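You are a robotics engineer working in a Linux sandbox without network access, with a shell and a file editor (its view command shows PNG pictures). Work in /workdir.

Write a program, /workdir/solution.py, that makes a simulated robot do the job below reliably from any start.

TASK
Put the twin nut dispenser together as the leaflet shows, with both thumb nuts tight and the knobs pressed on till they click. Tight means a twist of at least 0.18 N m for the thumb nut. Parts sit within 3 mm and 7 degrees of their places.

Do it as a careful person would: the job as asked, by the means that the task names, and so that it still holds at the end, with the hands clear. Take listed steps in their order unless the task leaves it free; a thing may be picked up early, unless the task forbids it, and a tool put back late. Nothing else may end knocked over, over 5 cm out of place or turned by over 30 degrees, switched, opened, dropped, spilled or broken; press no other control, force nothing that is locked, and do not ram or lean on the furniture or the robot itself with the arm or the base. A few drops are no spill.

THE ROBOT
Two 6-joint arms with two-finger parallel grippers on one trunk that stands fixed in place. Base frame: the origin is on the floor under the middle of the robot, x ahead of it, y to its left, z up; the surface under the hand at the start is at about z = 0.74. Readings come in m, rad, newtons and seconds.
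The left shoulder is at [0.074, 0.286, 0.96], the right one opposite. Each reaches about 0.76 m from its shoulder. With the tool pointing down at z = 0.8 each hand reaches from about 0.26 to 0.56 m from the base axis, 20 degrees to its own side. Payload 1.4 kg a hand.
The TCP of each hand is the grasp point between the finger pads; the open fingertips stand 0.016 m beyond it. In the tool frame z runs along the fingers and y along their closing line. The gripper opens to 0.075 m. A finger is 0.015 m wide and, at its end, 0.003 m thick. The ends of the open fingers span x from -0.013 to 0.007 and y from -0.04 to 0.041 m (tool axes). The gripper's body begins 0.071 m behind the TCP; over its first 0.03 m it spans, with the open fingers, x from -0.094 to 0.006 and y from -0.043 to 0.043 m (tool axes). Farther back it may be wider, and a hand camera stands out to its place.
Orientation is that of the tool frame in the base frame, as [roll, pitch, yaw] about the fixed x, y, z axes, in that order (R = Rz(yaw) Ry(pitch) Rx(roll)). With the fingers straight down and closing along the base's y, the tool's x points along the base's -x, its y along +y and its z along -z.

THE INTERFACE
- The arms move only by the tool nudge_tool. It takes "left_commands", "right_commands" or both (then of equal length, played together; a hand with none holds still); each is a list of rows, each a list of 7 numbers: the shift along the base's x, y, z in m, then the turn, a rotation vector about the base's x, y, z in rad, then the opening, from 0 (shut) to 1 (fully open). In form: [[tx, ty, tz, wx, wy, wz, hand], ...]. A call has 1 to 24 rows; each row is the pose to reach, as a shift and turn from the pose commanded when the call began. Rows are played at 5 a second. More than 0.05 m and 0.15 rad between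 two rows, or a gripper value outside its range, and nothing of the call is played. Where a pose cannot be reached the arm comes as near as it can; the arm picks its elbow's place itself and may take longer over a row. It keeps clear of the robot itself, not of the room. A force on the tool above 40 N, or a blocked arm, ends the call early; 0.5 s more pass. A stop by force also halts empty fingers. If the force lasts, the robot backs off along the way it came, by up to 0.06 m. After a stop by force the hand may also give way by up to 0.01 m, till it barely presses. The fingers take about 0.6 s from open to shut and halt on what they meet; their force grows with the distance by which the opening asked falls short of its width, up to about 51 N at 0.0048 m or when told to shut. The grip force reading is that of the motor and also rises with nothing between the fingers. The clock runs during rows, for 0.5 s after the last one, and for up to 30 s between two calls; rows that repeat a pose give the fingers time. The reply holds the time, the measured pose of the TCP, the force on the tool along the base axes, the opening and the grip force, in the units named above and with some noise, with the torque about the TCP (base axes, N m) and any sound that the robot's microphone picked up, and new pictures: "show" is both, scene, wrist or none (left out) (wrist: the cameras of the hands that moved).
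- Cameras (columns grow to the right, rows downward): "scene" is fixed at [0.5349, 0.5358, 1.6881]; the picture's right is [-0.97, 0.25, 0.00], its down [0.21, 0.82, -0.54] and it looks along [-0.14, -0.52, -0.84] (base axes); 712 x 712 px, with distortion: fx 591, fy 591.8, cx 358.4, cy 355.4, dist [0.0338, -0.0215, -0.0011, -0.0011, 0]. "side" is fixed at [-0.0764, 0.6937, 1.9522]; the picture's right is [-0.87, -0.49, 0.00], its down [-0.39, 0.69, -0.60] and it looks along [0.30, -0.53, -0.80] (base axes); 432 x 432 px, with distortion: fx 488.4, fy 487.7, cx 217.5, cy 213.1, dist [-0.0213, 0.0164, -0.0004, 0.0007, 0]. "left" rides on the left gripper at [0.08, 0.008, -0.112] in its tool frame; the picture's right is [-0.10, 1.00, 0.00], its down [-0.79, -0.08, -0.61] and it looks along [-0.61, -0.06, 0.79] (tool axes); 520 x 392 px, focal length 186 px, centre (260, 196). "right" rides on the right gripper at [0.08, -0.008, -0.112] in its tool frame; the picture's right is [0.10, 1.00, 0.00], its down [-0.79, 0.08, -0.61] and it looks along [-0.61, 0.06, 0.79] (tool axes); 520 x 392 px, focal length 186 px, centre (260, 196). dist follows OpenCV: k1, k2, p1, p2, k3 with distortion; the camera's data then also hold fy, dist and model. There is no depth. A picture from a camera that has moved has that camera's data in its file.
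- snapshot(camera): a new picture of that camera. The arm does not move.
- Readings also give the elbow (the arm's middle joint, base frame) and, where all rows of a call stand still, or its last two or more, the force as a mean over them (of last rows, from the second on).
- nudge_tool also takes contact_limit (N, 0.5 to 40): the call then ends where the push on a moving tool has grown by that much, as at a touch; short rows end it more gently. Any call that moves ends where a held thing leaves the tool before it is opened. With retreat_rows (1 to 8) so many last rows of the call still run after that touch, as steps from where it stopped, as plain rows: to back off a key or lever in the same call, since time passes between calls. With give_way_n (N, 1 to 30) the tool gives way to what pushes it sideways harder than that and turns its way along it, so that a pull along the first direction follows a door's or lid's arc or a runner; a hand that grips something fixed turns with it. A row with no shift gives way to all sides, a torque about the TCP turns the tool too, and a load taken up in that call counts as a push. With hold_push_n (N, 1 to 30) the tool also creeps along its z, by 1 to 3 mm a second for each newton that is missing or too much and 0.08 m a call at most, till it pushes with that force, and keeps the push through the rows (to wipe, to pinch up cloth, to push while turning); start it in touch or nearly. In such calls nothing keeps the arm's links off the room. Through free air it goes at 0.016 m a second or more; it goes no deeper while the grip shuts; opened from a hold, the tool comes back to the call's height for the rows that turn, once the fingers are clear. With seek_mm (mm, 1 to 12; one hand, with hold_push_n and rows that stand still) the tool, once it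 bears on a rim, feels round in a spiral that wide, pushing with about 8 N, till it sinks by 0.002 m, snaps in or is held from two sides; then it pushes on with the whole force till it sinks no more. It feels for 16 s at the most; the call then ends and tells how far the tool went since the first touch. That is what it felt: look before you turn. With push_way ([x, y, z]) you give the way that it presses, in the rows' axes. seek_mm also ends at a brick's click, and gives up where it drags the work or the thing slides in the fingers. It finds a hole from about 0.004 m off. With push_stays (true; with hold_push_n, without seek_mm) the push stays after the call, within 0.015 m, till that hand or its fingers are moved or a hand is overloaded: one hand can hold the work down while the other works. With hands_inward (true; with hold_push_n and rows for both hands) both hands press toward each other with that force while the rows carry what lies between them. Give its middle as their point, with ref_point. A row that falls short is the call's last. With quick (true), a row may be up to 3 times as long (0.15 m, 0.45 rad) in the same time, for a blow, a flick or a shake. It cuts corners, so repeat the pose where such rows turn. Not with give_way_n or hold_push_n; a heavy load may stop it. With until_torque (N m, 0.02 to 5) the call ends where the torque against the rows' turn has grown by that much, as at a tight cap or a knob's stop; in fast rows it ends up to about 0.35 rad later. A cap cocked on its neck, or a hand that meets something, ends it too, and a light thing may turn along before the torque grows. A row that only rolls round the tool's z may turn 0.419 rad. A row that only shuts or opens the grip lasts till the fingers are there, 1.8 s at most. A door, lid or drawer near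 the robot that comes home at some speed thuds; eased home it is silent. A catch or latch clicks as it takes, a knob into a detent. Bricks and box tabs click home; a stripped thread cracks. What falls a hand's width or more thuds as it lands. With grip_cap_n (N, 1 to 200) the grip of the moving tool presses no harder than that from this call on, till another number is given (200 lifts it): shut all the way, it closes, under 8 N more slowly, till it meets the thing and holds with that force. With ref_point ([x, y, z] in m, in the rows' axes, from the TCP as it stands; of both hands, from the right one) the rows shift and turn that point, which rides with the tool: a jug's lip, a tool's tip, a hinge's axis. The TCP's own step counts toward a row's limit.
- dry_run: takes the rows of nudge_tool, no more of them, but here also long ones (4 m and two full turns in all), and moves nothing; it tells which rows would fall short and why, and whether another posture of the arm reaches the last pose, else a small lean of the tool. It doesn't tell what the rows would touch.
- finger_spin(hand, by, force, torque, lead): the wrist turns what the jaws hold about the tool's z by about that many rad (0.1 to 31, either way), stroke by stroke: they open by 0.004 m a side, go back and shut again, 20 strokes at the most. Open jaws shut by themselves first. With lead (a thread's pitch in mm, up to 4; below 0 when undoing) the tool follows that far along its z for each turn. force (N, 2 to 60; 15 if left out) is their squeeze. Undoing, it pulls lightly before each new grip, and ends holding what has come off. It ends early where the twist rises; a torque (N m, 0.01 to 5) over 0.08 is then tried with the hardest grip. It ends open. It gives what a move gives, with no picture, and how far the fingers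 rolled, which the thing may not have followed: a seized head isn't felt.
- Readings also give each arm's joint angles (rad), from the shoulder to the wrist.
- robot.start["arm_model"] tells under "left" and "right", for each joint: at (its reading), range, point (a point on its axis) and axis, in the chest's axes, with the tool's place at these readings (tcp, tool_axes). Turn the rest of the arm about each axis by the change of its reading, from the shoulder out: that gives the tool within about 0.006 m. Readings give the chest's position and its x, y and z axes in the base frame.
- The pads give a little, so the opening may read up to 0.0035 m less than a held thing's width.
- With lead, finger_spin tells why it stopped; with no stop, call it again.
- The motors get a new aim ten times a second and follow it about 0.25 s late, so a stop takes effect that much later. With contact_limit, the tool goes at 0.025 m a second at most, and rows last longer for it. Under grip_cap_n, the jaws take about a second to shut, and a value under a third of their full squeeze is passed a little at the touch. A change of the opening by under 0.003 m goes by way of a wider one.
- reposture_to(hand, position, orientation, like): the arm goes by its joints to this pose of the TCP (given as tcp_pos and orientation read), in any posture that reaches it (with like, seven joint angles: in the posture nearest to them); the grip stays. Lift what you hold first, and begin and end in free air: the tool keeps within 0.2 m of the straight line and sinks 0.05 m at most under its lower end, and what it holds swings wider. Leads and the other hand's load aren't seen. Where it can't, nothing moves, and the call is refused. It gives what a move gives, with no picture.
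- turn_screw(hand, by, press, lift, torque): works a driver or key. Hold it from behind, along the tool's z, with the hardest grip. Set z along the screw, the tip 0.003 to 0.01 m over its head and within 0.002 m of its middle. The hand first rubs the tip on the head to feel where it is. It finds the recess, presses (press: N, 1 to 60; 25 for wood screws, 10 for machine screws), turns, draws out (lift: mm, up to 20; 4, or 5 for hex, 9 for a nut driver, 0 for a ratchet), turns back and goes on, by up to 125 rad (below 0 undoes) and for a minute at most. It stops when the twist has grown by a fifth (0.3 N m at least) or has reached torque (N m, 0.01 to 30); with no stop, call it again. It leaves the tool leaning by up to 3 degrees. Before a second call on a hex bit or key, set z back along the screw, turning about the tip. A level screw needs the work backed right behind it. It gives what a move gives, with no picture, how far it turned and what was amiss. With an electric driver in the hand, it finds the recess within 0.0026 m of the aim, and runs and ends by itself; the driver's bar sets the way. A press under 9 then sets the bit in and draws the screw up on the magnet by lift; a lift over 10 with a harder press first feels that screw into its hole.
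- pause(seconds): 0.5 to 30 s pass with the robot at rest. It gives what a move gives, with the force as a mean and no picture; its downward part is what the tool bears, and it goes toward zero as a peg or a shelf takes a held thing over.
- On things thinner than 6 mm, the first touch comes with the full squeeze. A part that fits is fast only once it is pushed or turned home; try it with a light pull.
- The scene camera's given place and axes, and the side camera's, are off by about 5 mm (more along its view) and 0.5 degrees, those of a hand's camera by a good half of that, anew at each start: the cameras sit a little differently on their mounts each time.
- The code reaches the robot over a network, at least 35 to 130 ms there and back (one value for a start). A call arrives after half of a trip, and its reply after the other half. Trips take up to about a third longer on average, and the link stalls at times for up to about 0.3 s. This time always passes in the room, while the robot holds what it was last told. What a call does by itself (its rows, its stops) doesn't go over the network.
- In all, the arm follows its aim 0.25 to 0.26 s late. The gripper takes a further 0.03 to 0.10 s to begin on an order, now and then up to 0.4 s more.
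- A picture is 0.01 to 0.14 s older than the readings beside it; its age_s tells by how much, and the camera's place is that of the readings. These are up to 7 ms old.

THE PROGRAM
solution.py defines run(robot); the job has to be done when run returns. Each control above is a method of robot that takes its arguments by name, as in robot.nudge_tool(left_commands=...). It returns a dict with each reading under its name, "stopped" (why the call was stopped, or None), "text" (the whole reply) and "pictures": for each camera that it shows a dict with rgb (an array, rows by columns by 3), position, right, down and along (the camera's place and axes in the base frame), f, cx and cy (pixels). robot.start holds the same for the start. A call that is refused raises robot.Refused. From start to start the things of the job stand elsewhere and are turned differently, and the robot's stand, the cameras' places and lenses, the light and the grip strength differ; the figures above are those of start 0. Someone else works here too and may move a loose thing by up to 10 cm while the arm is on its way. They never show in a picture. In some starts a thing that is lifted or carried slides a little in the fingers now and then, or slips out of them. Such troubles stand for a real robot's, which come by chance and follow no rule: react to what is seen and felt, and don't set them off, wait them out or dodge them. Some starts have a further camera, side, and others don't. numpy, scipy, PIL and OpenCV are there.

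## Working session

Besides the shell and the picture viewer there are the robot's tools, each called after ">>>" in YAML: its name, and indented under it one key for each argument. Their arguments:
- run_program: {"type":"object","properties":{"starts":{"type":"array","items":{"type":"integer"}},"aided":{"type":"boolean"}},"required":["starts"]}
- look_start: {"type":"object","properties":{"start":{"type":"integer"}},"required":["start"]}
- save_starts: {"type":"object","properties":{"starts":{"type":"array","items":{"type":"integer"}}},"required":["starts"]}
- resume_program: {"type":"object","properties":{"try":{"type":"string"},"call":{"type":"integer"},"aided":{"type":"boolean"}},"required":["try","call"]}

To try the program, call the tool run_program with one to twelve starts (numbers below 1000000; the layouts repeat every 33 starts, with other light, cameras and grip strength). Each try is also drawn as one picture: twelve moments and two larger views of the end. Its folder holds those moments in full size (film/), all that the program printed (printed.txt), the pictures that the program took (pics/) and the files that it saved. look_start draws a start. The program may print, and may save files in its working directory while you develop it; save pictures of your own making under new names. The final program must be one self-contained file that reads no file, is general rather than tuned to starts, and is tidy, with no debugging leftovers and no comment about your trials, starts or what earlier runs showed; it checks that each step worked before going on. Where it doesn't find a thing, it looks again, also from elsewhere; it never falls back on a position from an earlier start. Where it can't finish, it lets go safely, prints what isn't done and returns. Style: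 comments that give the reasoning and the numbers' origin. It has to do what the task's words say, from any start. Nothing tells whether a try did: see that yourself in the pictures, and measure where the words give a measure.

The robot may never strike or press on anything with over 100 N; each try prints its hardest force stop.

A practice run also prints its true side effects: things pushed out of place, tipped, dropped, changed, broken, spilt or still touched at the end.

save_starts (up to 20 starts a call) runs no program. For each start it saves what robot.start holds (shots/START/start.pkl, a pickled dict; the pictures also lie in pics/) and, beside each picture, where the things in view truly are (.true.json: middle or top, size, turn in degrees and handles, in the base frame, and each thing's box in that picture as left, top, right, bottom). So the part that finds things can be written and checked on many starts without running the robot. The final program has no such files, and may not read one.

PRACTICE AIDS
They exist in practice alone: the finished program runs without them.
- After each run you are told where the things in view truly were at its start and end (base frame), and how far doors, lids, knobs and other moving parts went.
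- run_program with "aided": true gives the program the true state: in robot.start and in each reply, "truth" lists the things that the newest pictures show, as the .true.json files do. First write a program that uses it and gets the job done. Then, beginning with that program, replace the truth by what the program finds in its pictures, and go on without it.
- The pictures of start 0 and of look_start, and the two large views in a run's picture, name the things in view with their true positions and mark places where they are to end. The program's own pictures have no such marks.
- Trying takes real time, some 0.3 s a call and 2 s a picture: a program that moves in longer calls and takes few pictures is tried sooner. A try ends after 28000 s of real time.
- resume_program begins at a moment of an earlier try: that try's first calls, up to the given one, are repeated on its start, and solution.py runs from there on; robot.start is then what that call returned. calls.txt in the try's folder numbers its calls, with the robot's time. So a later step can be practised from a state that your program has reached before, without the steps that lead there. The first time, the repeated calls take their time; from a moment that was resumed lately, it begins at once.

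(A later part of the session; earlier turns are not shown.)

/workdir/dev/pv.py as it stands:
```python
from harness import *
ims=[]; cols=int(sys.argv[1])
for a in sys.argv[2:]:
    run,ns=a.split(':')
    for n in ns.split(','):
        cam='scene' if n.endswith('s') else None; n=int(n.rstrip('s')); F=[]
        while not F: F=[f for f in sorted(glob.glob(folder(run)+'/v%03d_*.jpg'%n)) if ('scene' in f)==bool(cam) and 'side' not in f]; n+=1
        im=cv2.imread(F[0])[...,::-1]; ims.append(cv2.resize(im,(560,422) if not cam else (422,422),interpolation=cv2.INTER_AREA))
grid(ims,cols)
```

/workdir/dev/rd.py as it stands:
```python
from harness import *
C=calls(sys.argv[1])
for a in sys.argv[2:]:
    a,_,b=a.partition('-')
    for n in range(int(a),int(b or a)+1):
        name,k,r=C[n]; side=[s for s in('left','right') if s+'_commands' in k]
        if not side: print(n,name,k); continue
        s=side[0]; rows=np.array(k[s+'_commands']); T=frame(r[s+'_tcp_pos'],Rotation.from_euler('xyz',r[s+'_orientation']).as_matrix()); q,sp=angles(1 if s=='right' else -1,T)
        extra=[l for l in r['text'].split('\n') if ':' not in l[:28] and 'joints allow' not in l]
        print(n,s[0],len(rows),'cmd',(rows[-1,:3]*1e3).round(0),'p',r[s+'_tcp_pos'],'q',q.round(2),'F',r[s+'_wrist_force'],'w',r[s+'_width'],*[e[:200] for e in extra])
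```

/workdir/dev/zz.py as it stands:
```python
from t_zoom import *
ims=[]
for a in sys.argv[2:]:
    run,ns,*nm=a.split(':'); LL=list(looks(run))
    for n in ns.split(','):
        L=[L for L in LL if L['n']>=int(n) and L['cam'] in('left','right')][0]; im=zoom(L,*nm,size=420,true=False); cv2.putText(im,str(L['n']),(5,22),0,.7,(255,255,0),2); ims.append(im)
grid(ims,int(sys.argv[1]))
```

```bash
cd /workdir/runs && awk '/== thumb nut/{c++} c==2' 027_start12/log.txt | head -75; cat ../dev/ent.py ../dev/t_zoom.py
```

```text
== thumb nut call 191 t 393.5 cpu 41
  pick thumb nut right tilt 42 w 24.6 at [0.349 -0.042 0.748] trust 0.52
    193 look nut 0.92  
    196 steer 2 from 2.9 [-0.7 -0.1 0.9 0.0 -0.5 0.2]
    198 look nut 0.88  
    width 23.6 in hand [0.2 -0.7 -0.8 0.4 1.7 -0.4]
    199 look nut 0.93 stand 0.80 off [-0.4 4.2 23.9 0.6 0.4 -0.2] 
    202 steer 2 from 4.9 [0.6 0.1 12.0 -0.1 0.5 -0.2]
    203 look nut 0.98 stand 0.77 off [0.0 0.0 12.2 -0.7 0.3 -0.1] 
    205 steer 2 from 2.5 [-0.2 -0.1 9.8 -0.9 0.3 -0.1]
    206 RUB from [-0.1 -0.7 5.8 -1.1 0.3 -0.2]
    207 enter False [-0.5 -1.2 5.1 -1.3 0.2 -0.1]
    208 look nut 1.00 stand 0.78 off [0.5 -3.9 9.5 -1.9 -0.3 -0.3] 
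    210 look nut 0.99 stand 0.73 off [-0.9 0.0 9.1 -0.6 -0.1 0.2] 
    213 steer 3 from 1.4 [-0.4 0.0 9.1 -0.6 -0.9 0.9]
    214 RUB from [-0.6 -1.2 4.9 -1.1 -0.8 1.0]
    215 enter False [0.9 -1.8 3.6 -1.2 -1.0 0.8]
    216 look nut 0.98 stand 0.82 off [1.0 -2.0 15.7 -1.7 -1.5 0.7] 
    218 steer 1 from 4.0 [0.0 2.9 13.3 0.6 0.3 -0.0]
    219 look nut 0.94 stand 0.78 off [-0.5 3.0 14.3 0.8 0.7 0.3] 
    220 steer 1 from 4.3 [0.0 1.6 8.7 0.2 0.4 0.5]
    221 look nut 1.00 stand 0.75 off [0.1 1.7 9.2 -0.3 0.3 0.7] 
    222 RUB from [0.1 1.5 5.8 -0.6 0.2 0.8]
    223 enter False [0.0 1.1 5.3 -0.7 0.2 0.9]
    224 look nut 0.91 stand 0.75 off [0.6 0.9 17.2 0.7 0.5 1.2] 
    226 steer 1 from 4.4 [0.4 -0.0 6.0 -0.9 0.3 -0.5]
    227 look nut 0.98 stand 0.77 off [1.8 0.4 6.5 -1.3 0.1 -0.4] 
    231 steer 4 from 3.9 [0.4 0.6 9.1 -1.1 0.9 -0.3]
    232 RUB from [0.8 0.8 5.6 -1.2 0.8 -0.3]
    233 enter False [0.5 0.3 5.1 -1.3 0.8 -0.2]
    234 look nut 0.92 stand 0.73 off [0.4 0.3 17.0 -1.3 0.0 -0.4] 
    236 steer 1 from 4.7 [0.5 -0.5 12.6 -0.2 0.4 -0.6]
    237 look nut 1.00 stand 0.75 off [-0.4 -0.3 13.1 -0.5 0.4 -0.0] 
    238 steer 1 from 3.1 [0.2 -0.7 12.1 -0.6 0.1 0.2]
    239 RUB from [0.3 -2.2 5.2 -1.3 0.0 0.3]
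    240 enter False [-0.1 -2.5 4.7 -1.5 -0.0 0.3]
    241 look nut 1.00 stand 0.80 off [-0.2 -3.6 16.6 -1.6 0.4 -0.0] 
    243 steer 1 from 3.5 [0.1 4.2 12.9 1.0 -0.7 0.8]
    244 look nut 0.91 stand 0.82 off [1.1 5.0 14.1 1.8 -0.6 0.7] 
    249 steer 5 from 4.4 [-0.3 3.0 10.3 1.1 0.4 0.8]
    250 look nut 1.00 stand 0.76 off [-0.9 2.7 9.9 0.4 0.2 0.6] 
    251 RUB from [-0.1 2.0 5.6 0.1 0.0 0.7]
    252 enter False [-0.1 1.6 5.2 0.0 0.0 0.7]
    253 look nut 0.87 stand 0.76 off [-0.5 -0.0 16.2 0.2 1.1 0.9] 
  TROUBLE 253 the thumb nut does not go in
  put down [0.353 0.000 0.740]
    254 look nut 0.89  
    257 look nut 0.85  
import sys,re,glob,numpy as np,collections
np.set_printoptions(precision=1,suppress=True,linewidth=200)
V=lambda s:np.array(list(map(float,s.split())))
rows=[]
for run in sys.argv[2:]:
  for f in sorted(glob.glob(f'/workdir/runs/{int(run):03d}_*/log.txt')):
    name=f.split('/')[3].replace('start',''); et=None
    for l in open(f):
        m=re.match(r'  pick (.*) (left|right) tilt (-?\d+)',l)
        if m: kind=m[1].split()[-1]; tilt=m[2][0]+m[3]; k=0; et=None; rub=None
        m=re.match(r' +(\d+) look .* off \[(.*?)\] *(?:e-t \[(.*?)\])?',l)
        if m: et=V(m[3]) if m[3] else None; pre=V(m[2])
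        m=re.match(r' +(\d+) steer .*\[(.*?)\]',l)
        if m: pre=V(m[2])
        m=re.match(r' +(\d+) RUB from \[(.*?)\]',l)
        if m: rub=V(m[2])
        m=re.match(r' +(\d+) enter (\w+) \[(.*?)\]',l)
        if m:
            post=V(m[3]); rows.append((kind,name,m[1],tilt,k,m[2]=='True',rub is not None,pre,rub if rub is not None else post,post,et)); k+=1; rub=None
if sys.argv[1]=='all':
    for kind in dict.fromkeys(r[0] for r in rows):
        R=[r for r in rows if r[0]==kind]; F=[r for r in R if r[4]==0]; E=np.array([r[10] for r in R if r[10] is not None])
        print(kind,'n',len(F),'first ok',sum(r[5] for r in F),'clean',sum(r[5] and not r[6] for r in F),'all',sum(r[5] for r in R),'/',len(R),'| contact off rms',np.sqrt(np.mean([r[8][:2]**2 for r in R if r[6]] or [[0,0]],0)),'| e-t n',len(E),'mean',E.mean(0) if len(E) else '','sd',E.std(0) if len(E) else '')
else:
    for r in rows:
        if r[0]==sys.argv[1]: print(r[1],r[2],r[3],r[4],'OK' if r[5] else '--','r' if r[6] else ' ','pre',r[7][:3],'at',r[8][:3],'post',r[9][:3],'rot',r[9][3:],'e-t',r[10])
from refit import *
def zoom(L,name=None,size=560,true=True):
    v=View(picture(L)); v.T=L['T']; L['T0']=L['T']; w=v.wood_colour(); v.classify(w if w is not None else np.array([165,153,122])); v.blockers=[(m,v.T@T) for m,T in blockers(L)]
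    B=L['bodies']; i=min([i for i,b in enumerate(B) if (b[0].endswith(name) if name else b[2])],key=lambda i:norm(B[i][1][:3,3]-v.T[:3,3])); nm,pose=B[i][:2]; k=BY[nm]
    T=L['truth']; T=T['things'] if isinstance(T,dict) else T or []
    if true and T:
        ts=[t for t in T if t['name']=='dispenser stand']; t=min([t for t in T if KIND[t['name']] is k],key=lambda t:norm(t['centre']-apply(pose,k.middle)))
        p=apply([b[1] for b in B if b[0]=='stand'][0]@inverse(true_bodies(ts)[0][1]),t['centre']); pose=shifted(pose,p-apply(pose,k.middle))
    im,_,M=crop(L,nm,pose,size,.7,1.25)
    o=Outline(v,k.mesh,pose,[(BY[b[0]].mesh,b[1]) for j,b in enumerate(B) if j!=i],spacing=2); s,w=o.match(v,1.2)
    for p,n,a,b in zip(o.pixel,o.normal,s,w):
        P=tuple(np.round((M[:,:2]@p+M[:,2])*4).astype(int)); Q=tuple(np.round((M[:,:2]@(p+a*n)+M[:,2])*4).astype(int))
        cv2.circle(im,P,5,(255,0,255) if b>.4 else (255,0,0),-1,cv2.LINE_AA,2)
        if b>.4: cv2.line(im,P,Q,(0,255,0),1,cv2.LINE_AA,2)
    return im
if __name__=='__main__':
    ims=[]
    for a in sys.argv[1:]:
        run,n,*nm=a.split(':'); ims.append(zoom([L for L in looks(run) if L['n']>=int(n) and L['cam'] in('left','right')][0],*nm))
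    grid(ims,3)
```

```bash
cd /workdir/dev && python3 ent.py all 27; python3 pv.py 3 027_12:203,210,221,227,250,206; cp ../v/a.png ../v/b.png; python3 zz.py 4 027_12:203,210,221,227,237,250,208,216
```

```text
cup n 20 first ok 18 clean 16 all 20 / 22 | contact off rms [0.6 1. ] | e-t n 22 mean [-0.1  0.1 -0.5] sd [0.7 0.9 0.6]
plate n 8 first ok 7 clean 6 all 8 / 9 | contact off rms [0.5 1.1] | e-t n 9 mean [0.  0.2 0.5] sd [0.4 0.5 0.7]
nut n 23 first ok 8 clean 4 all 16 / 73 | contact off rms [0.5 1.4] | e-t n 19 mean [ 0.4 -0.4  0.3] sd [0.6 0.8 0.6]
housing n 17 first ok 9 clean 5 all 16 / 32 | contact off rms [0.9 1.9] | e-t n 32 mean [-0.2  0.1  0. ] sd [0.6 0.8 0.6]
wheel n 16 first ok 14 clean 9 all 16 / 18 | contact off rms [1.1 0.9] | e-t n 18 mean [ 0.  -0.4  0.3] sd [0.4 0.7 0.6]
knob n 24 first ok 23 clean 17 all 90 / 91 | contact off rms [2.3 3.1] | e-t n 38 mean [-0.7  1.1  0.3] sd [0.9 0.7 0.6]
hopper n 16 first ok 11 clean 7 all 17 / 22 | contact off rms [0.9 1.1] | e-t n 22 mean [-0.2  0.2 -1.4] sd [1.9 1.7 4.1]
lid n 16 first ok 11 clean 9 all 18 / 31 | contact off rms [1.4 2.3] | e-t n 31 mean [0.2 0.6 0.6] sd [1.1 1.1 0.9]
ticket n 14 first ok 10 clean 4 all 14 / 20 | contact off rms [0.5 1.1] | e-t n 20 mean [-0.3  0.1 -0. ] sd [0.5 1.3 0.5]
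```

View /workdir/v/b.png

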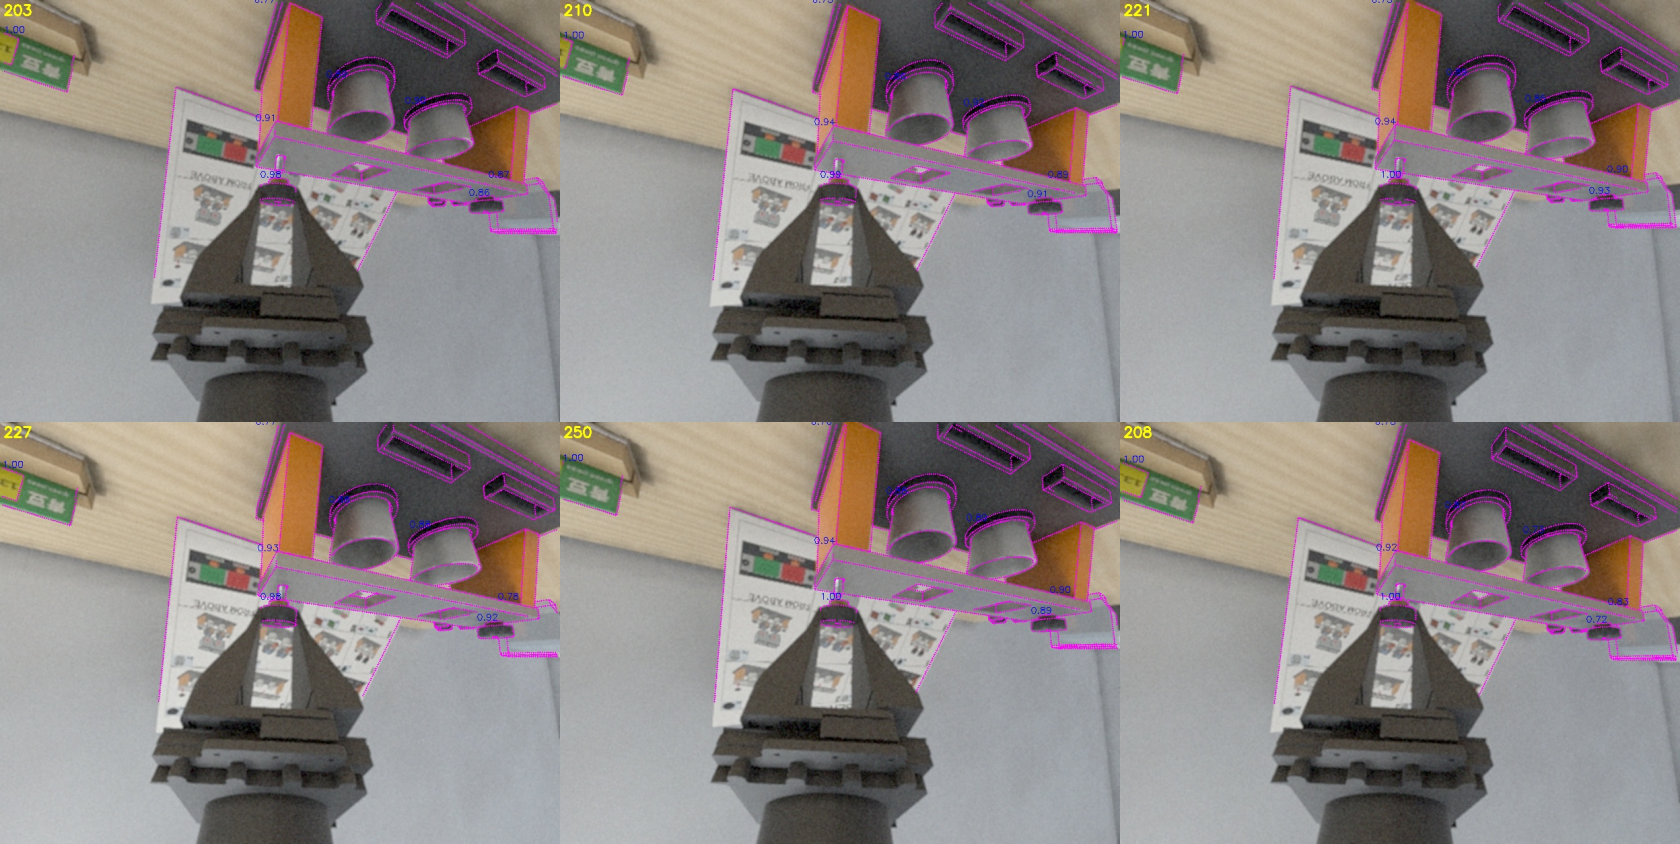

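View /workdir/v/a.png

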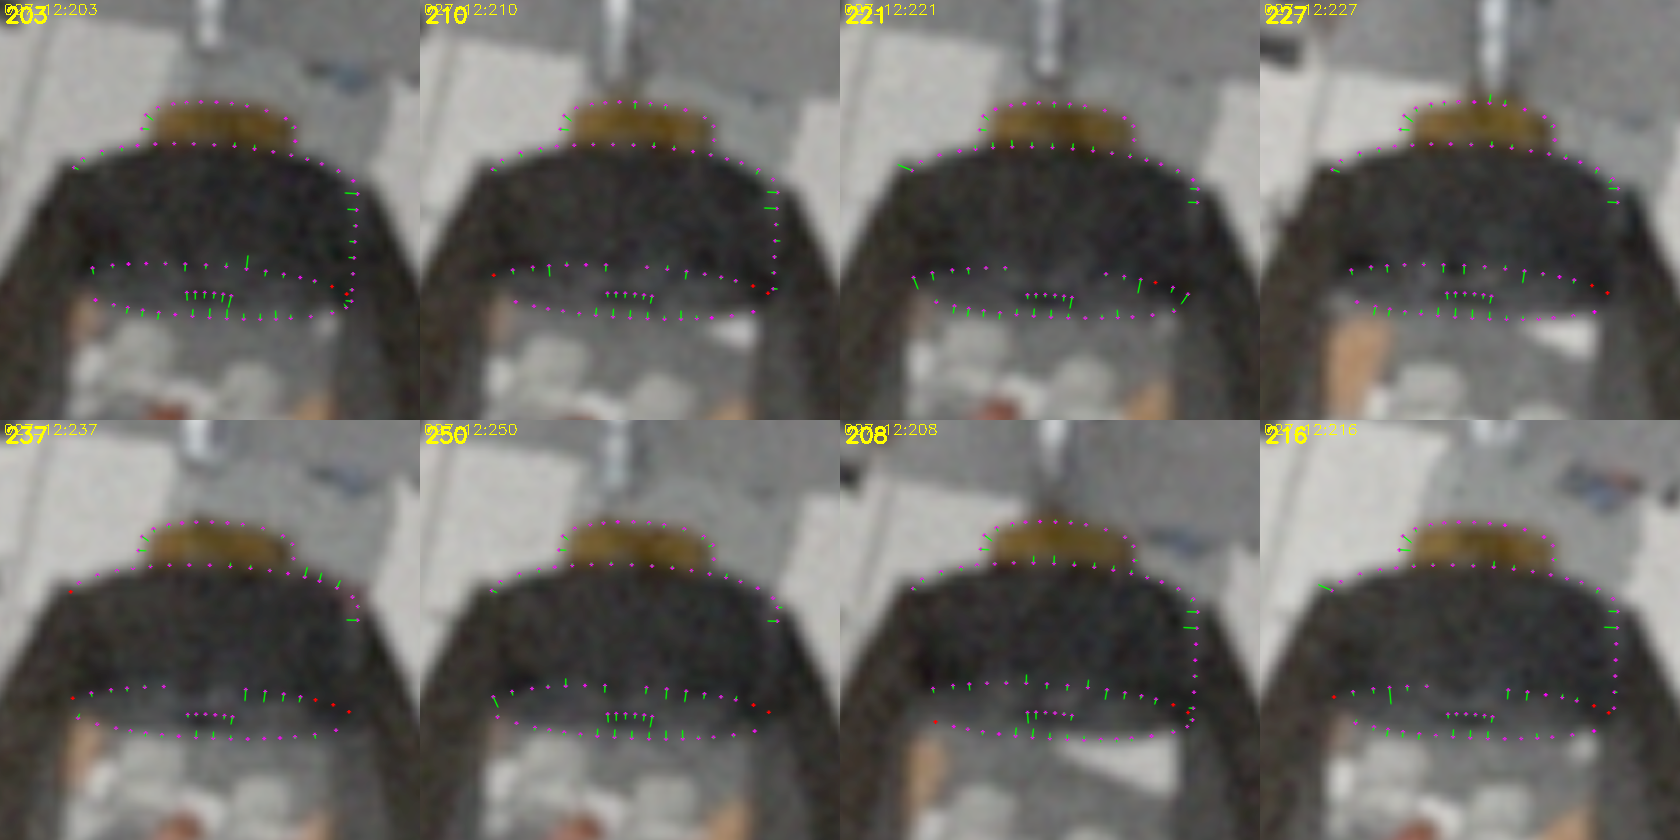

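```bash
cd /workdir/runs && awk '/== knob/{c++} c==2' 027_start19/log.txt | head -64; awk '/== knob/{c++} c==7' 027_start19/log.txt | grep -v steer | head -50
```

```text
== knob call 352 t 804.8 cpu 82
  pick knob right tilt 24 w 28.5 at [0.278 0.038 0.749] trust 0.84
    354 look knob 0.96  e-t(abs) [-0.8 4.4 0.0]
    356 steer 1 from 3.0 [0.7 -1.5 -0.1 0.0 0.5 0.4]
    358 look knob 0.92  e-t [2.4 1.0 1.5] tilt 0
    width 27.6 in hand [0.1 0.1 0.2 0.1 1.1 -0.0]
    359 look knob 0.84 wheel -1.00 off [1.7 -4.8 26.2 -1.1 -0.8 -0.6] e-t [0.2 0.7 -0.1] tilt 92
    361 steer 1 from 5.0 [0.1 0.1 17.9 0.9 0.4 0.5]
    362 look knob 0.81 wheel -1.00 off [-0.8 1.4 19.5 1.1 0.3 0.4] e-t [-0.0 0.4 -0.1] tilt 91
    363 steer 1 from 2.9 [-0.8 0.4 18.9 0.9 0.3 0.6]
    364 enter True [-0.1 -0.7 8.1 3.5 1.2 0.0]
    374 press False [5.5 2.1 -12.7 3.3 1.0 0.1] [-8.8, -5.3, 2.7]
    375 look knob 0.83 wheel -1.00 off [-4.5 -5.1 22.0 1.5 1.5 1.5] e-t [-1.1 0.5 -0.4] tilt 91
    377 steer 1 from 3.1 [-0.2 -1.9 16.0 -0.6 0.2 0.4]
    378 look knob 0.89 wheel -1.00 off [1.2 -1.0 16.1 -0.3 0.2 0.6] e-t [-1.1 -0.1 0.1] tilt 91
    380 steer 2 from 1.8 [-0.3 -1.5 15.7 -0.4 1.3 -1.6]
    381 enter True [0.7 -0.5 7.8 1.9 1.8 -1.3]
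    389 press False [4.9 2.8 -12.5 1.9 1.9 -0.9] [-9.7, -6.9, 2.4]
    390 look knob 0.86 wheel -1.00 off [4.0 0.6 22.6 1.2 2.7 -0.7] e-t [-1.2 1.5 -0.0] tilt 91
    392 steer 1 from 2.8 [0.9 1.3 15.8 0.5 0.1 0.2]
    393 look knob 0.81 wheel -1.00 off [0.9 2.3 16.1 0.7 0.3 0.4] e-t [-1.0 1.4 0.4] tilt 93
    394 steer 1 from 2.1 [-0.9 0.7 15.5 0.3 1.2 -1.1]
    395 enter True [0.1 1.3 8.5 2.6 1.6 -0.9]
    403 press False [4.3 2.8 -11.9 1.1 2.1 0.1] [-10.0, -5.5, 3.2]
    404 look knob 0.80 wheel -1.00 off [1.6 1.3 24.4 -0.5 1.8 0.3] e-t [-0.7 1.3 0.5] tilt 91
    407 steer 2 from 4.6 [-1.5 0.5 14.7 0.9 1.4 -0.3]
    408 look knob 0.83 wheel -1.00 off [-1.7 2.1 15.5 1.5 1.8 -0.0] e-t [-0.7 2.0 -0.1] tilt 92
    410 steer 2 from 2.4 [-0.7 0.9 15.5 1.0 1.1 1.6]
    411 enter True [0.6 1.0 8.2 3.3 1.4 2.0]
    420 press False [4.2 4.3 -12.5 2.2 0.4 1.3] [-10.6, -7.1, 4.4]
    421 look knob 0.85 wheel -1.00 off [3.5 2.7 22.9 0.3 -0.4 0.7] e-t [-1.3 1.1 0.1] tilt 94
    423 steer 1 from 6.3 [-0.8 -1.6 16.5 -0.4 0.6 0.3]
    424 look knob 0.84 wheel -1.00 off [0.0 -0.2 17.1 -0.7 0.7 0.3] e-t [-0.9 2.0 0.2] tilt 93
    425 steer 1 from 2.2 [-0.4 -1.8 16.5 -1.1 1.1 -0.7]
    426 enter True [0.7 -1.5 8.8 1.3 1.5 -0.4]
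    437 press False [4.2 3.8 -11.1 0.6 0.7 -0.9] [-11.2, -6.6, 3.5]
    438 look knob 0.81 wheel -1.00 off [2.0 1.1 22.8 -0.9 0.5 -1.1] e-t [-0.6 1.5 0.1] tilt 93
    441 steer 2 from 6.9 [-1.7 2.9 17.4 0.5 0.3 2.2]
    442 look knob 0.85 wheel -1.00 off [-1.2 4.8 19.0 0.8 -0.1 2.4] e-t [0.3 1.3 -0.4] tilt 94
    443 steer 1 from 2.9 [-1.3 3.4 18.9 0.2 0.1 1.6]
    444 enter True [0.6 2.8 8.5 3.5 0.8 2.0]
    454 press False [3.6 3.9 -10.7 3.9 1.0 2.7] [-11.4, -6.3, 2.1]
    455 look knob 0.83 wheel -1.00 off [2.5 2.6 23.0 0.8 0.0 2.8] e-t [-1.0 1.0 -0.3] tilt 94
  TROUBLE 455 the knob does not go in
  put down [0.355 0.155 0.740]
    457 look knob 0.92  e-t [0.2 1.9 0.4] tilt 2
    460 look knob 0.97  e-t(abs) [-0.6 4.1 -0.0]
== knob call 851 t 1538.9 cpu 129
  pick knob right tilt 48 w 28.5 at [0.657 0.042 0.749] trust 0.77
    853 look knob -1.00  
    857 look knob 0.87  
    width 28.8 in hand [-0.6 0.1 -2.6 0.2 4.2 -0.1]
    859 look knob 0.90 wheel 0.76 off [-4.6 1.1 31.3 -0.3 1.3 -0.0] 
    863 look knob 0.86 wheel 0.77 off [-0.3 3.3 16.8 3.7 -0.5 0.8] 
    865 enter True [-0.8 -3.9 8.5 3.1 -1.4 1.6]
    873 press False [7.7 -4.7 -11.4 3.1 -0.8 1.9] [-10.3, -10.2, 3.6]
    874 look knob 0.91 wheel 0.91 off [1.8 -3.6 22.5 2.1 0.0 3.5] 
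    878 look knob 0.93 wheel 0.88 off [2.7 3.6 19.4 5.0 -0.5 -1.2] 
    881 enter True [-0.5 -5.4 9.0 5.3 1.1 -2.5]
    893 press False [8.0 -7.7 -11.9 5.5 1.3 -2.8] [-10.2, -7.2, 1.5]
    894 look knob 0.87 wheel 0.84 off [6.0 -7.4 23.6 4.7 1.3 -2.2] 
    898 look knob 0.94 wheel 0.83 off [3.0 4.4 16.8 3.0 0.9 0.9] 
    902 enter True [-0.9 -2.7 8.8 2.8 0.3 2.8]
    909 press False [6.8 -4.2 -11.0 2.3 0.6 2.8] [-9.8, -10.6, 2.9]
    910 look knob 0.89 wheel 0.94 off [2.8 -3.2 23.2 1.4 1.4 3.4] 
    914 look knob 0.92 wheel 0.85 off [1.6 3.6 19.0 5.6 0.3 -1.5] 
    918 look knob 0.92 wheel 0.87 off [0.6 4.5 15.4 1.4 -1.8 5.5] 
    920 enter True [-0.8 -4.5 8.2 -1.4 -1.6 6.2]
    929 press False [8.7 -4.7 -12.1 -1.7 -1.9 5.4] [-10.4, -11.0, 2.3]
    930 look knob 0.95 wheel 0.90 off [5.4 -3.8 24.2 -2.2 -1.6 5.3] 
    934 look knob 0.93 wheel 0.84 off [4.9 1.6 18.8 3.4 -0.3 -1.8] 
    937 look knob 0.94 wheel 0.80 off [1.4 2.6 16.5 5.2 0.7 -2.6] 
    939 enter True [-0.4 -7.5 8.5 1.1 1.3 -2.1]
    947 press False [6.4 -5.8 -11.8 1.4 1.3 -2.5] [-11.1, -8.5, 2.1]
    948 look knob 0.90 wheel 0.81 off [2.8 -6.6 24.8 1.5 1.1 -1.3] 
    952 look knob 0.88 wheel 0.79 off [1.5 5.5 17.4 4.0 0.8 4.6] 
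    954 enter True [-1.1 -3.9 7.4 4.4 1.3 4.1]
    965 press False [4.9 -5.0 -11.5 4.1 1.1 3.4] [-11.4, -8.0, 2.1]
    966 look knob 0.92 wheel 0.87 off [0.4 -5.6 23.7 4.1 2.2 4.3] 
  TROUBLE 966 the knob does not go in
  put down [0.400 0.185 0.740]
    968 look knob 0.80  
    971 look knob 0.97  
```

```bash
cd /workdir/dev && python3 ent.py nut 27 | grep -v "^027_12"; python3 ent.py housing 27 | grep "_30\|_19\|_7"; python3 ent.py lid 27 | grep "_3 \|_17\|_12"
```

```text
027_17 78 r24 0 -- r pre [0.2 0.4 8.3] at [ 0.  -0.3  4.7] post [-0.5 -2.2  3.4] rot [-1.8  1.2  1.5] e-t None
027_17 86 r24 1 -- r pre [ 0.5 -0.1 11.5] at [-0.  -1.4  5.1] post [ 0.2 -1.6  4.6] rot [-1.   1.3 -3.3] e-t None
027_17 96 r24 2 OK r pre [ 0.5  1.3 10.4] at [ 0.2 -0.   4.6] post [ 1.  -1.8  2.2] rot [-0.2  1.5 -3.1] e-t None
027_17 178 l36 0 -- r pre [0.1 1.1 9.8] at [-0.1  0.2  4.8] post [0.1 0.  4.3] rot [ 0.2 -0.5 -0. ] e-t [ 1.4 -1.8  0.8]
027_17 185 l36 1 -- r pre [-0.2 -1.   9. ] at [-0.3 -1.5  4.7] post [-0.1 -1.7  4.3] rot [-0.5 -0.2 -1. ] e-t [ 0.9 -1.1 -0.1]
027_17 193 l36 2 -- r pre [-0.3  1.5 10.9] at [0.1 0.  4.5] post [ 0.3 -0.1  4.3] rot [-0.7 -0.9  0.1] e-t [ 0.8 -0.5 -0. ]
027_17 201 l36 3 -- r pre [-0.4  0.3 11.8] at [-0.  -1.3  4.9] post [-0.1 -1.4  4.5] rot [-0.9 -0.6 -1.4] e-t [-0.3 -1.2 -0.3]
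027_17 211 l36 4 -- r pre [-0.4 -1.1 11.9] at [-0.4 -2.2  4.8] post [-0.4 -2.4  4.4] rot [-1.1 -0.6 -1.8] e-t [ 0.9 -0.7  0.4]
027_17 218 l36 5 -- r pre [-0.4  3.3  9.9] at [-0.9  2.2  5.1] post [-0.6  1.9  4.8] rot [ 0.1 -0.5 -2.2] e-t [-0.1 -1.4  0.3]
027_17 233 l30 0 -- r pre [-0.1  0.2  9.7] at [-0.4  0.1  5.2] post [-0.2 -0.   5. ] rot [-0.9 -1.   2. ] e-t [0.4 0.5 0.6]
027_17 240 l30 1 -- r pre [ 0.4 -0.9 10.4] at [ 0.6 -0.1  5.1] post [ 0.5 -0.4  4.6] rot [-0.6 -0.7  0.9] e-t [1.  1.  0.9]
027_17 251 l30 2 -- r pre [-0.1  1.1  8.4] at [-0.4  0.1  6. ] post [ 0.5 -1.6  4.2] rot [-0.5 -0.   0.5] e-t [0.5 0.4 0.3]
027_17 257 l30 3 OK   pre [ 0.   0.5 12. ] at [-0.2 -1.2  1.4] post [-0.2 -1.2  1.4] rot [-1.3  0.3 -0.9] e-t [ 0.7  0.4 -0.7]
027_19 113 l18 0 OK   pre [-0.2  0.4  9.3] at [-0.8 -1.5 -0.2] post [-0.8 -1.5 -0.2] rot [-1.3  1.  -3.1] e-t [-0.8 -0.6  1. ]
027_19 180 l24 0 OK r pre [-0.2 -0.   8.8] at [-0.5  1.   4.5] post [-0.5  0.6 -0.8] rot [-1.  -0.1 -0.1] e-t None
027_20 64 l18 0 -- r pre [-0.1  1.7  8.8] at [-0.2  0.2  4.9] post [-0.9 -1.5  3.5] rot [-1.4 -0.4  0.9] e-t [ 0.6 -1.  -0.2]
027_20 70 l18 1 OK   pre [-0.6  0.2  8.6] at [-0.2 -1.3 -0.9] post [-0.2 -1.3 -0.9] rot [-1.5 -0.1  0.2] e-t [ 0.6 -0.3 -0.7]
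027_20 134 l36 0 -- r pre [ 0.6  0.9 10.3] at [ 1.7 -0.3  4.4] post [ 2.2 -0.6  4.2] rot [-0.4 -1.  -0.2] e-t None
027_20 139 l36 1 OK   pre [-0.1  0.5 10.4] at [-0.3 -0.   1.1] post [-0.3 -0.   1.1] rot [-1.5 -0.7  1.2] e-t None
027_29 60 l18 0 OK   pre [-0.3  1.7 10. ] at [ 0.  -0.1 -0. ] post [ 0.  -0.1 -0. ] rot [-0.7  0.7 -0.2] e-t [-0.2 -0.9 -0.1]
027_29 123 l18 0 -- r pre [ 0.2  1.6 11.4] at [0.4 1.  6.2] post [-0.   0.8  6.4] rot [-0.7  0.3 -0.8] e-t None
027_29 129 l18 1 OK   pre [ 0.1  0.8 10.2] at [ 0.2 -0.8  1.4] post [ 0.2 -0.8  1.4] rot [-1.3  0.8 -2.4] e-t None
027_3 75 r18 0 OK   pre [-0.1  0.2  8.7] at [ 0.1 -0.7  2. ] post [ 0.1 -0.7  2. ] rot [-1.4  0.1 -3.1] e-t None
027_3 139 r42 0 OK   pre [-0.5  0.6  8.9] at [-0.7 -1.   0.3] post [-0.7 -1.   0.3] rot [-1.6 -0.1 -0.9] e-t [-0.3 -0.8  1.1]
027_30 116 l36 0 -- r pre [-0.6  0.7  8.6] at [-1.   0.2  7.7] post [ 0.  -0.7  5.5] rot [-0.4 -1.2  1.5] e-t [ 0.8 -0.6  0.9]
027_30 126 l36 1 OK   pre [ 0.2  0.9 12.5] at [-0.2 -1.7  0.2] post [-0.2 -1.7  0.2] rot [-0.9 -0.3 -0.5] e-t [ 1.  -0.2  0.8]
027_30 214 r42 0 OK r pre [-0.5  1.1 11.5] at [-0.2 -0.1  5.4] post [ 0.1 -2.1  2.3] rot [-1.3 -0.5  0.8] e-t None
027_7 65 r12 0 OK r pre [0.3 1.  8.5] at [ 0.5 -0.9  5. ] post [-0.3 -0.3  1.8] rot [-0.4 -0.  -1.9] e-t [ 0.1  0.5 -0. ]
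027_7 306 r0 0 -- r pre [0.7 1.4 9.2] at [0.8 1.3 6.2] post [0.6 1.4 6.1] rot [-0.2 -0.4  4.8] e-t None
027_7 313 r0 1 OK r pre [ 0.7  1.1 11.4] at [ 0.4 -0.   6.3] post [-0.7 -0.7  2.4] rot [-0.5 -0.4  2.7] e-t None
027_19 260 l18 0 OK r pre [ 0.   0.8 25.5] at [-0.1 -0.7 20.3] post [-1.  -0.5 14.4] rot [-0.5 -0.   0. ] e-t [ 0.1 -0.7 -0. ]
027_19 291 l18 0 -- r pre [ 0.8  1.4 26.1] at [ 0.4  0.  21.2] post [ 0.4 -0.5 20.2] rot [-0.5  0.4 -0. ] e-t [ 0.3  0.9 -0.3]
027_19 298 l18 1 -- r pre [ 1.   0.2 28.7] at [ 0.7 -1.9 21.3] post [ 0.7 -2.  21.2] rot [-0.9  0.6 -0.4] e-t [-0.6  0.2 -0.6]
027_19 308 l18 2 OK   pre [ 0.1  2.6 27.5] at [-0.4  0.6 17.6] post [-0.4  0.6 17.6] rot [ 0.1  0.3 -0.6] e-t [-0.3  0.3 -0.4]
027_30 370 r24 0 -- r pre [ 0.4 -0.2 26.4] at [ 0.9 -1.7 22.5] post [ 1.  -1.8 22.1] rot [ 1.2  0.4 -0.2] e-t [-0.3 -0.6  0.1]
027_30 376 r24 1 -- r pre [-0.6 -0.9 27.3] at [ 0.8 -3.8 21.9] post [ 0.9 -4.  21.9] rot [-0.5 -0.1  0.1] e-t [ 0.1 -0.6 -0. ]
027_30 383 r24 2 -- r pre [-0.8  3.8 27.4] at [ 0.2  2.4 22.3] post [ 0.2  2.1 22.3] rot [ 0.4  0.1 -0.3] e-t [0.2 0.1 0.1]
027_30 390 r24 3 -- r pre [ 0.6  0.  25.7] at [ 2.3 -2.1 22.6] post [ 1.6 -1.  21. ] rot [-0.7 -0.2 -0.1] e-t [-1.   0.7  1.4]
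027_30 396 r24 4 -- r pre [-0.7 -1.9 25.8] at [-0.2 -2.7 21.9] post [-0.1 -2.9 21.8] rot [-1.2 -0.   0.7] e-t [-0.  -0.1  0.5]
027_30 403 r24 5 -- r pre [-0.7  4.9 27.5] at [ 0.6  3.  21.8] post [ 0.5  2.7 21.9] rot [-0.   0.  -0.7] e-t [-0.7  0.  -0.4]
027_30 421 r30 0 -- r pre [-0.6  2.  28.7] at [ 0.4 -0.1 22.1] post [-0.2 -0.8 19.7] rot [-0.3 -0.6  0. ] e-t [-1.1  1.1 -0.1]
027_30 428 r30 1 -- r pre [-1.  -0.6 27.7] at [-0.4 -1.9 21.1] post [-0.5 -2.4 20.8] rot [-0.7 -0.9  0.3] e-t [ 0.8  0.7 -1.2]
027_30 439 r30 2 OK r pre [-1.2  3.4 29. ] at [-0.5  1.3 20.3] post [-0.1 -0.2 15.2] rot [-0.4 -1.   0.1] e-t [ 0.4  0.4 -0.6]
027_30 459 r36 0 -- r pre [-0.7  0.3 27.3] at [ 0.7 -0.6 22. ] post [ 0.6 -1.  21.9] rot [ 0.5 -1.2 -0.2] e-t [-0.4 -0.3 -0.4]
027_30 466 r36 1 -- r pre [ 0.1 -1.2 28.5] at [ 1.5 -2.3 21.9] post [ 1.7 -2.4 21.6] rot [-0.5 -1.2 -0.4] e-t [ 0.3  0.4 -0.1]
027_30 477 r36 2 OK   pre [ 0.   3.1 26. ] at [ 0.2 -0.9 19.5] post [ 0.2 -0.9 19.5] rot [-1.6 -1.2 -0.1] e-t [ 0.1 -0.1 -0.3]
027_7 376 r12 0 -- r pre [ 0.2  0.7 28.3] at [-0.5 -1.6 22.3] post [-0.2 -1.6 22.1] rot [-1.1 -0.7 -0.7] e-t [ 0.4  1.  -0.5]
027_7 381 r12 1 OK   pre [ 0.3  0.6 28. ] at [-1.2 -0.9 15.2] post [-1.2 -0.9 15.2] rot [-1.3  0.4  0.4] e-t [ 0.3  1.1 -0.4]
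027_7 393 r-6 0 -- r pre [ 0.8 -0.  25.3] at [ 0.7  0.1 22.8] post [ 0.5  0.7 22.6] rot [-1.1 -0.4  0.1] e-t [-0.4 -0.8  0.9]
027_7 398 r-6 1 OK r pre [ 0.5 -1.5 26.2] at [ 0.6 -3.  20.7] post [ 0.1 -3.1 16. ] rot [-2.3  0.   0. ] e-t [-0.5 -1.2  0.8]
027_12 970 l48 0 OK r pre [-0.  -0.5 12.2] at [ 0.9 -0.3  6.1] post [ 0.3 -3.5 -0.2] rot [-1.1  0.9  0.6] e-t [0.6 0.8 1.3]
027_12 991 r54 0 OK r pre [ 0.8 -0.6 12.2] at [ 0.6 -0.4  9.2] post [-0.  -3.1  4.2] rot [-3.6 -0.3 -0.1] e-t [2.  0.9 0.3]
027_12 1000 r54 1 -- r pre [-0.2 -2.8 12.1] at [-0.1 -2.3  6.1] post [-0.4 -3.   5.3] rot [-1.8 -0.3 -0.2] e-t [1.9 1.2 0.9]
027_12 1005 r54 2 OK r pre [-0.9  1.  12.4] at [-1.7  1.3  7.4] post [-0.4 -1.7 -0.8] rot [-1.4 -0.5  0.1] e-t [1.7 0.8 1.1]
027_17 573 l30 0 -- r pre [-0.2  0.6 10.9] at [0.8 2.7 7. ] post [1.3 2.4 7. ] rot [ 0.  -0.4  0.4] e-t [-0.4 -1.2  0.5]
027_17 578 l30 1 OK   pre [ 0.3 -0.9 10.7] at [-0.4 -2.   2.6] post [-0.4 -2.   2.6] rot [-1.4  0.6  0.2] e-t [-0.2 -0.8  1.5]
027_17 599 r48 0 -- r pre [-1.2 -0.1 12.8] at [-1.2  1.6 11.2] post [ 0.2  0.4 10.3] rot [0.7 0.6 0.1] e-t [-0.1  1.8  0.7]
027_17 608 r48 1 -- r pre [ 0.5 -2.1 11.1] at [ 0.5 -2.7  6.5] post [ 1.1 -3.4  5.7] rot [-1.5  0.2  0.8] e-t [-0.4  1.4  0.6]
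027_17 616 r48 2 -- r pre [-0.4  0.9 12.8] at [-1.6  0.6  5.6] post [-1.3  0.5  5.2] rot [-0.8  0.1  0.2] e-t [0.1 1.1 0.4]
027_17 621 r48 3 OK r pre [-0.1 -1.3 11.6] at [-0.   1.1  5.4] post [-0.7  0.6  4.5] rot [-0.2 -0.2 -0.2] e-t [-0.1  0.8  0.9]
027_17 630 r48 4 -- r pre [-0.5 -4.1 13.1] at [-2.5 -3.4  6.9] post [-2.9 -3.2  6. ] rot [-1.3  0.1  0.3] e-t [0.1 1.7 0.5]
027_17 636 r48 5 OK   pre [-0.4  2.8 10.6] at [-0.   2.6  1.1] post [-0.   2.6  1.1] rot [ 0.2 -1.4 -0.1] e-t [0.6 1.4 1.7]
027_3 366 r36 0 OK   pre [ 0.2 -0.8 13.1] at [ 0.  -0.5  1.2] post [ 0.  -0.5  1.2] rot [-1.6 -0.7 -0.1] e-t [-1.   0.2 -0.2]
027_3 381 l54 0 -- r pre [-0.5 -0.9 11.3] at [ 0.  -1.1  6.9] post [-1.9 -1.   5.7] rot [0.5 0.6 0.3] e-t [-0.7  0.8  0.4]
027_3 387 l54 1 -- r pre [-1.8  0.5 12.3] at [-1.9  1.5  6.5] post [-2.7  1.2  5.9] rot [-0.2  1.4  0.1] e-t [0.1 0.5 0.4]
027_3 395 l54 2 -- r pre [ 1.5 -0.7 10.9] at [ 1.9 -0.6  5.8] post [ 5.2 -2.2  4.7] rot [-1.7 -1.3 -1.4] e-t [0.5 0.3 0.6]
027_3 402 l54 3 -- r pre [ 0.3  0.1 12.1] at [0.1 1.  6.6] post [-0.3  1.2  5.8] rot [-0.4  0.5 -0.1] e-t [-0.7 -0.  -0.3]
027_3 410 l54 4 -- r pre [-4.  -0.2 12.7] at [-2.8  1.7  6.1] post [-4.9  0.9  5. ] rot [-0.7  1.2  0.3] e-t [-0.8  1.6  0.7]
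027_3 416 l54 5 OK r pre [ 2.7  0.3 11.4] at [1.7 2.3 8.5] post [-0.4  0.3  0.7] rot [-1.2  1.4  0.9] e-t [ 1.   0.2 -0.3]
```

```bash
cd /workdir/dev && python3 pv.py 3 027_19:359,362,375,863,874,878; python3 rd.py 027_19 362-375 863-874
```

```text
362 snapshot {'camera': 'right'}
363 r 1 cmd [ 2. -5.  3.] p [0.4674, 0.2133, 0.8742] q [ 1.08  1.3   1.32 -1.23  2.09 -1.38] F [0.3, 1.4, -0.8] w 0.0276
364 r 5 cmd [13.  1.  1.] p [0.4789, 0.2128, 0.8745] q [ 1.05  1.3   1.32 -1.23  2.01 -1.36] F [-1.9, -1.7, 0.1] w 0.0276
365 r 3 cmd [  8.  -4. -11.] p [0.4839, 0.2121, 0.8741] q [ 1.04  1.31  1.3  -1.22  2.   -1.36] F [-2.6, -3.1, 2.2] w 0.0276
366 r 3 cmd [ 5. -1. -0.] p [0.488, 0.212, 0.8742] q [ 1.03  1.31  1.3  -1.21  1.98 -1.36] F [-2.9, -3.3, 2.4] w 0.0276
367 r 3 cmd [ 4. -0.  0.] p [0.4902, 0.213, 0.8756] q [ 1.03  1.31  1.28 -1.2   1.98 -1.36] F [-4.3, -4.7, 2.0] w 0.0276
368 r 3 cmd [2. 1. 1.] p [0.4914, 0.2147, 0.8774] q [ 1.03  1.32  1.27 -1.19  1.98 -1.36] F [-4.4, -4.0, 2.7] w 0.0276
369 r 3 cmd [1. 2. 2.] p [0.4921, 0.2157, 0.8779] q [ 1.03  1.32  1.27 -1.19  1.97 -1.36] F [-4.5, -3.4, 2.2] w 0.0276
370 r 3 cmd [ 5. -3.  1.] p [0.4941, 0.2165, 0.8797] q [ 1.03  1.32  1.26 -1.18  1.97 -1.36] F [-7.3, -6.6, 2.4] w 0.0276
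371 r 3 cmd [2. 1. 2.] p [0.4949, 0.2166, 0.8795] q [ 1.03  1.32  1.25 -1.17  1.97 -1.36] F [-7.6, -7.5, 3.0] w 0.0276
372 r 3 cmd [ 5. -4.  1.] p [0.4969, 0.2166, 0.88] q [ 1.02  1.33  1.24 -1.17  1.98 -1.36] F [-9.8, -6.0, 2.9] w 0.0276
373 r 3 cmd [ 2. -0.  1.] p [0.4977, 0.2169, 0.8802] q [ 1.02  1.33  1.23 -1.17  1.98 -1.36] F [-10.4, -7.3, 4.1] w 0.0276
374 r 3 cmd [ 5. -4.  1.] p [0.4994, 0.2167, 0.8808] q [ 1.02  1.33  1.22 -1.16  1.98 -1.36] F [-8.8, -5.3, 2.7] w 0.0276
375 r 7 cmd [-61.  10.  21.] p [0.4641, 0.2089, 0.8706] q [ 1.08  1.28  1.38 -1.27  2.05 -1.37] F [1.9, 2.9, -3.6] w 0.0276
863 snapshot {'camera': 'right'}
864 r 1 cmd [-2.  1.  1.] p [0.4638, 0.3146, 0.881] q [ 1.04  1.27  1.02 -0.53  1.53 -1.78] F [-0.3, -2.3, 1.1] w 0.0288
865 r 5 cmd [ 15. -10.  -0.] p [0.473, 0.3086, 0.8808] q [ 1.02  1.28  1.02 -0.53  1.52 -1.78] F [-0.4, -1.6, -0.2] w 0.0288
866 r 3 cmd [  9.  -5. -13.] p [0.4806, 0.3083, 0.8875] q [ 1.01  1.28  0.99 -0.52  1.53 -1.79] F [-4.4, -5.5, 2.5] w 0.0288
867 r 3 cmd [ 8. -1.  7.] p [0.4832, 0.3082, 0.8893] q [ 1.01  1.29  0.98 -0.51  1.52 -1.79] F [-4.1, -5.5, 1.5] w 0.0288
868 r 3 cmd [ 3. -0.  2.] p [0.4844, 0.3088, 0.8903] q [ 1.01  1.29  0.97 -0.51  1.52 -1.79] F [-5.0, -5.0, 1.4] w 0.0288
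869 r 3 cmd [1. 1. 1.] p [0.4864, 0.3102, 0.8917] q [ 1.01  1.3   0.94 -0.49  1.51 -1.79] F [-5.2, -5.5, 0.9] w 0.0288
870 r 3 cmd [2. 1. 1.] p [0.4874, 0.3114, 0.8901] q [ 1.    1.31  0.92 -0.47  1.51 -1.79] F [-6.1, -6.5, 2.0] w 0.0288
871 r 3 cmd [ 9. -5.  1.] p [0.4895, 0.3118, 0.8889] q [ 1.    1.31  0.9  -0.45  1.5  -1.79] F [-7.6, -6.4, 1.6] w 0.0288
872 r 3 cmd [ 2.  0. -1.] p [0.491, 0.3126, 0.8887] q [ 1.    1.32  0.89 -0.43  1.5  -1.79] F [-8.1, -7.6, 1.9] w 0.0288
873 r 3 cmd [ 2.  1. -0.] p [0.4924, 0.3131, 0.8887] q [ 1.    1.33  0.87 -0.42  1.5  -1.79] F [-10.3, -10.2, 3.6] w 0.0288
874 r 9 cmd [-59.  11.  27.] p [0.4571, 0.308, 0.885] q [ 1.05  1.22  1.1  -0.53  1.55 -1.78] F [3.9, 6.3, -2.7] w 0.0288
```

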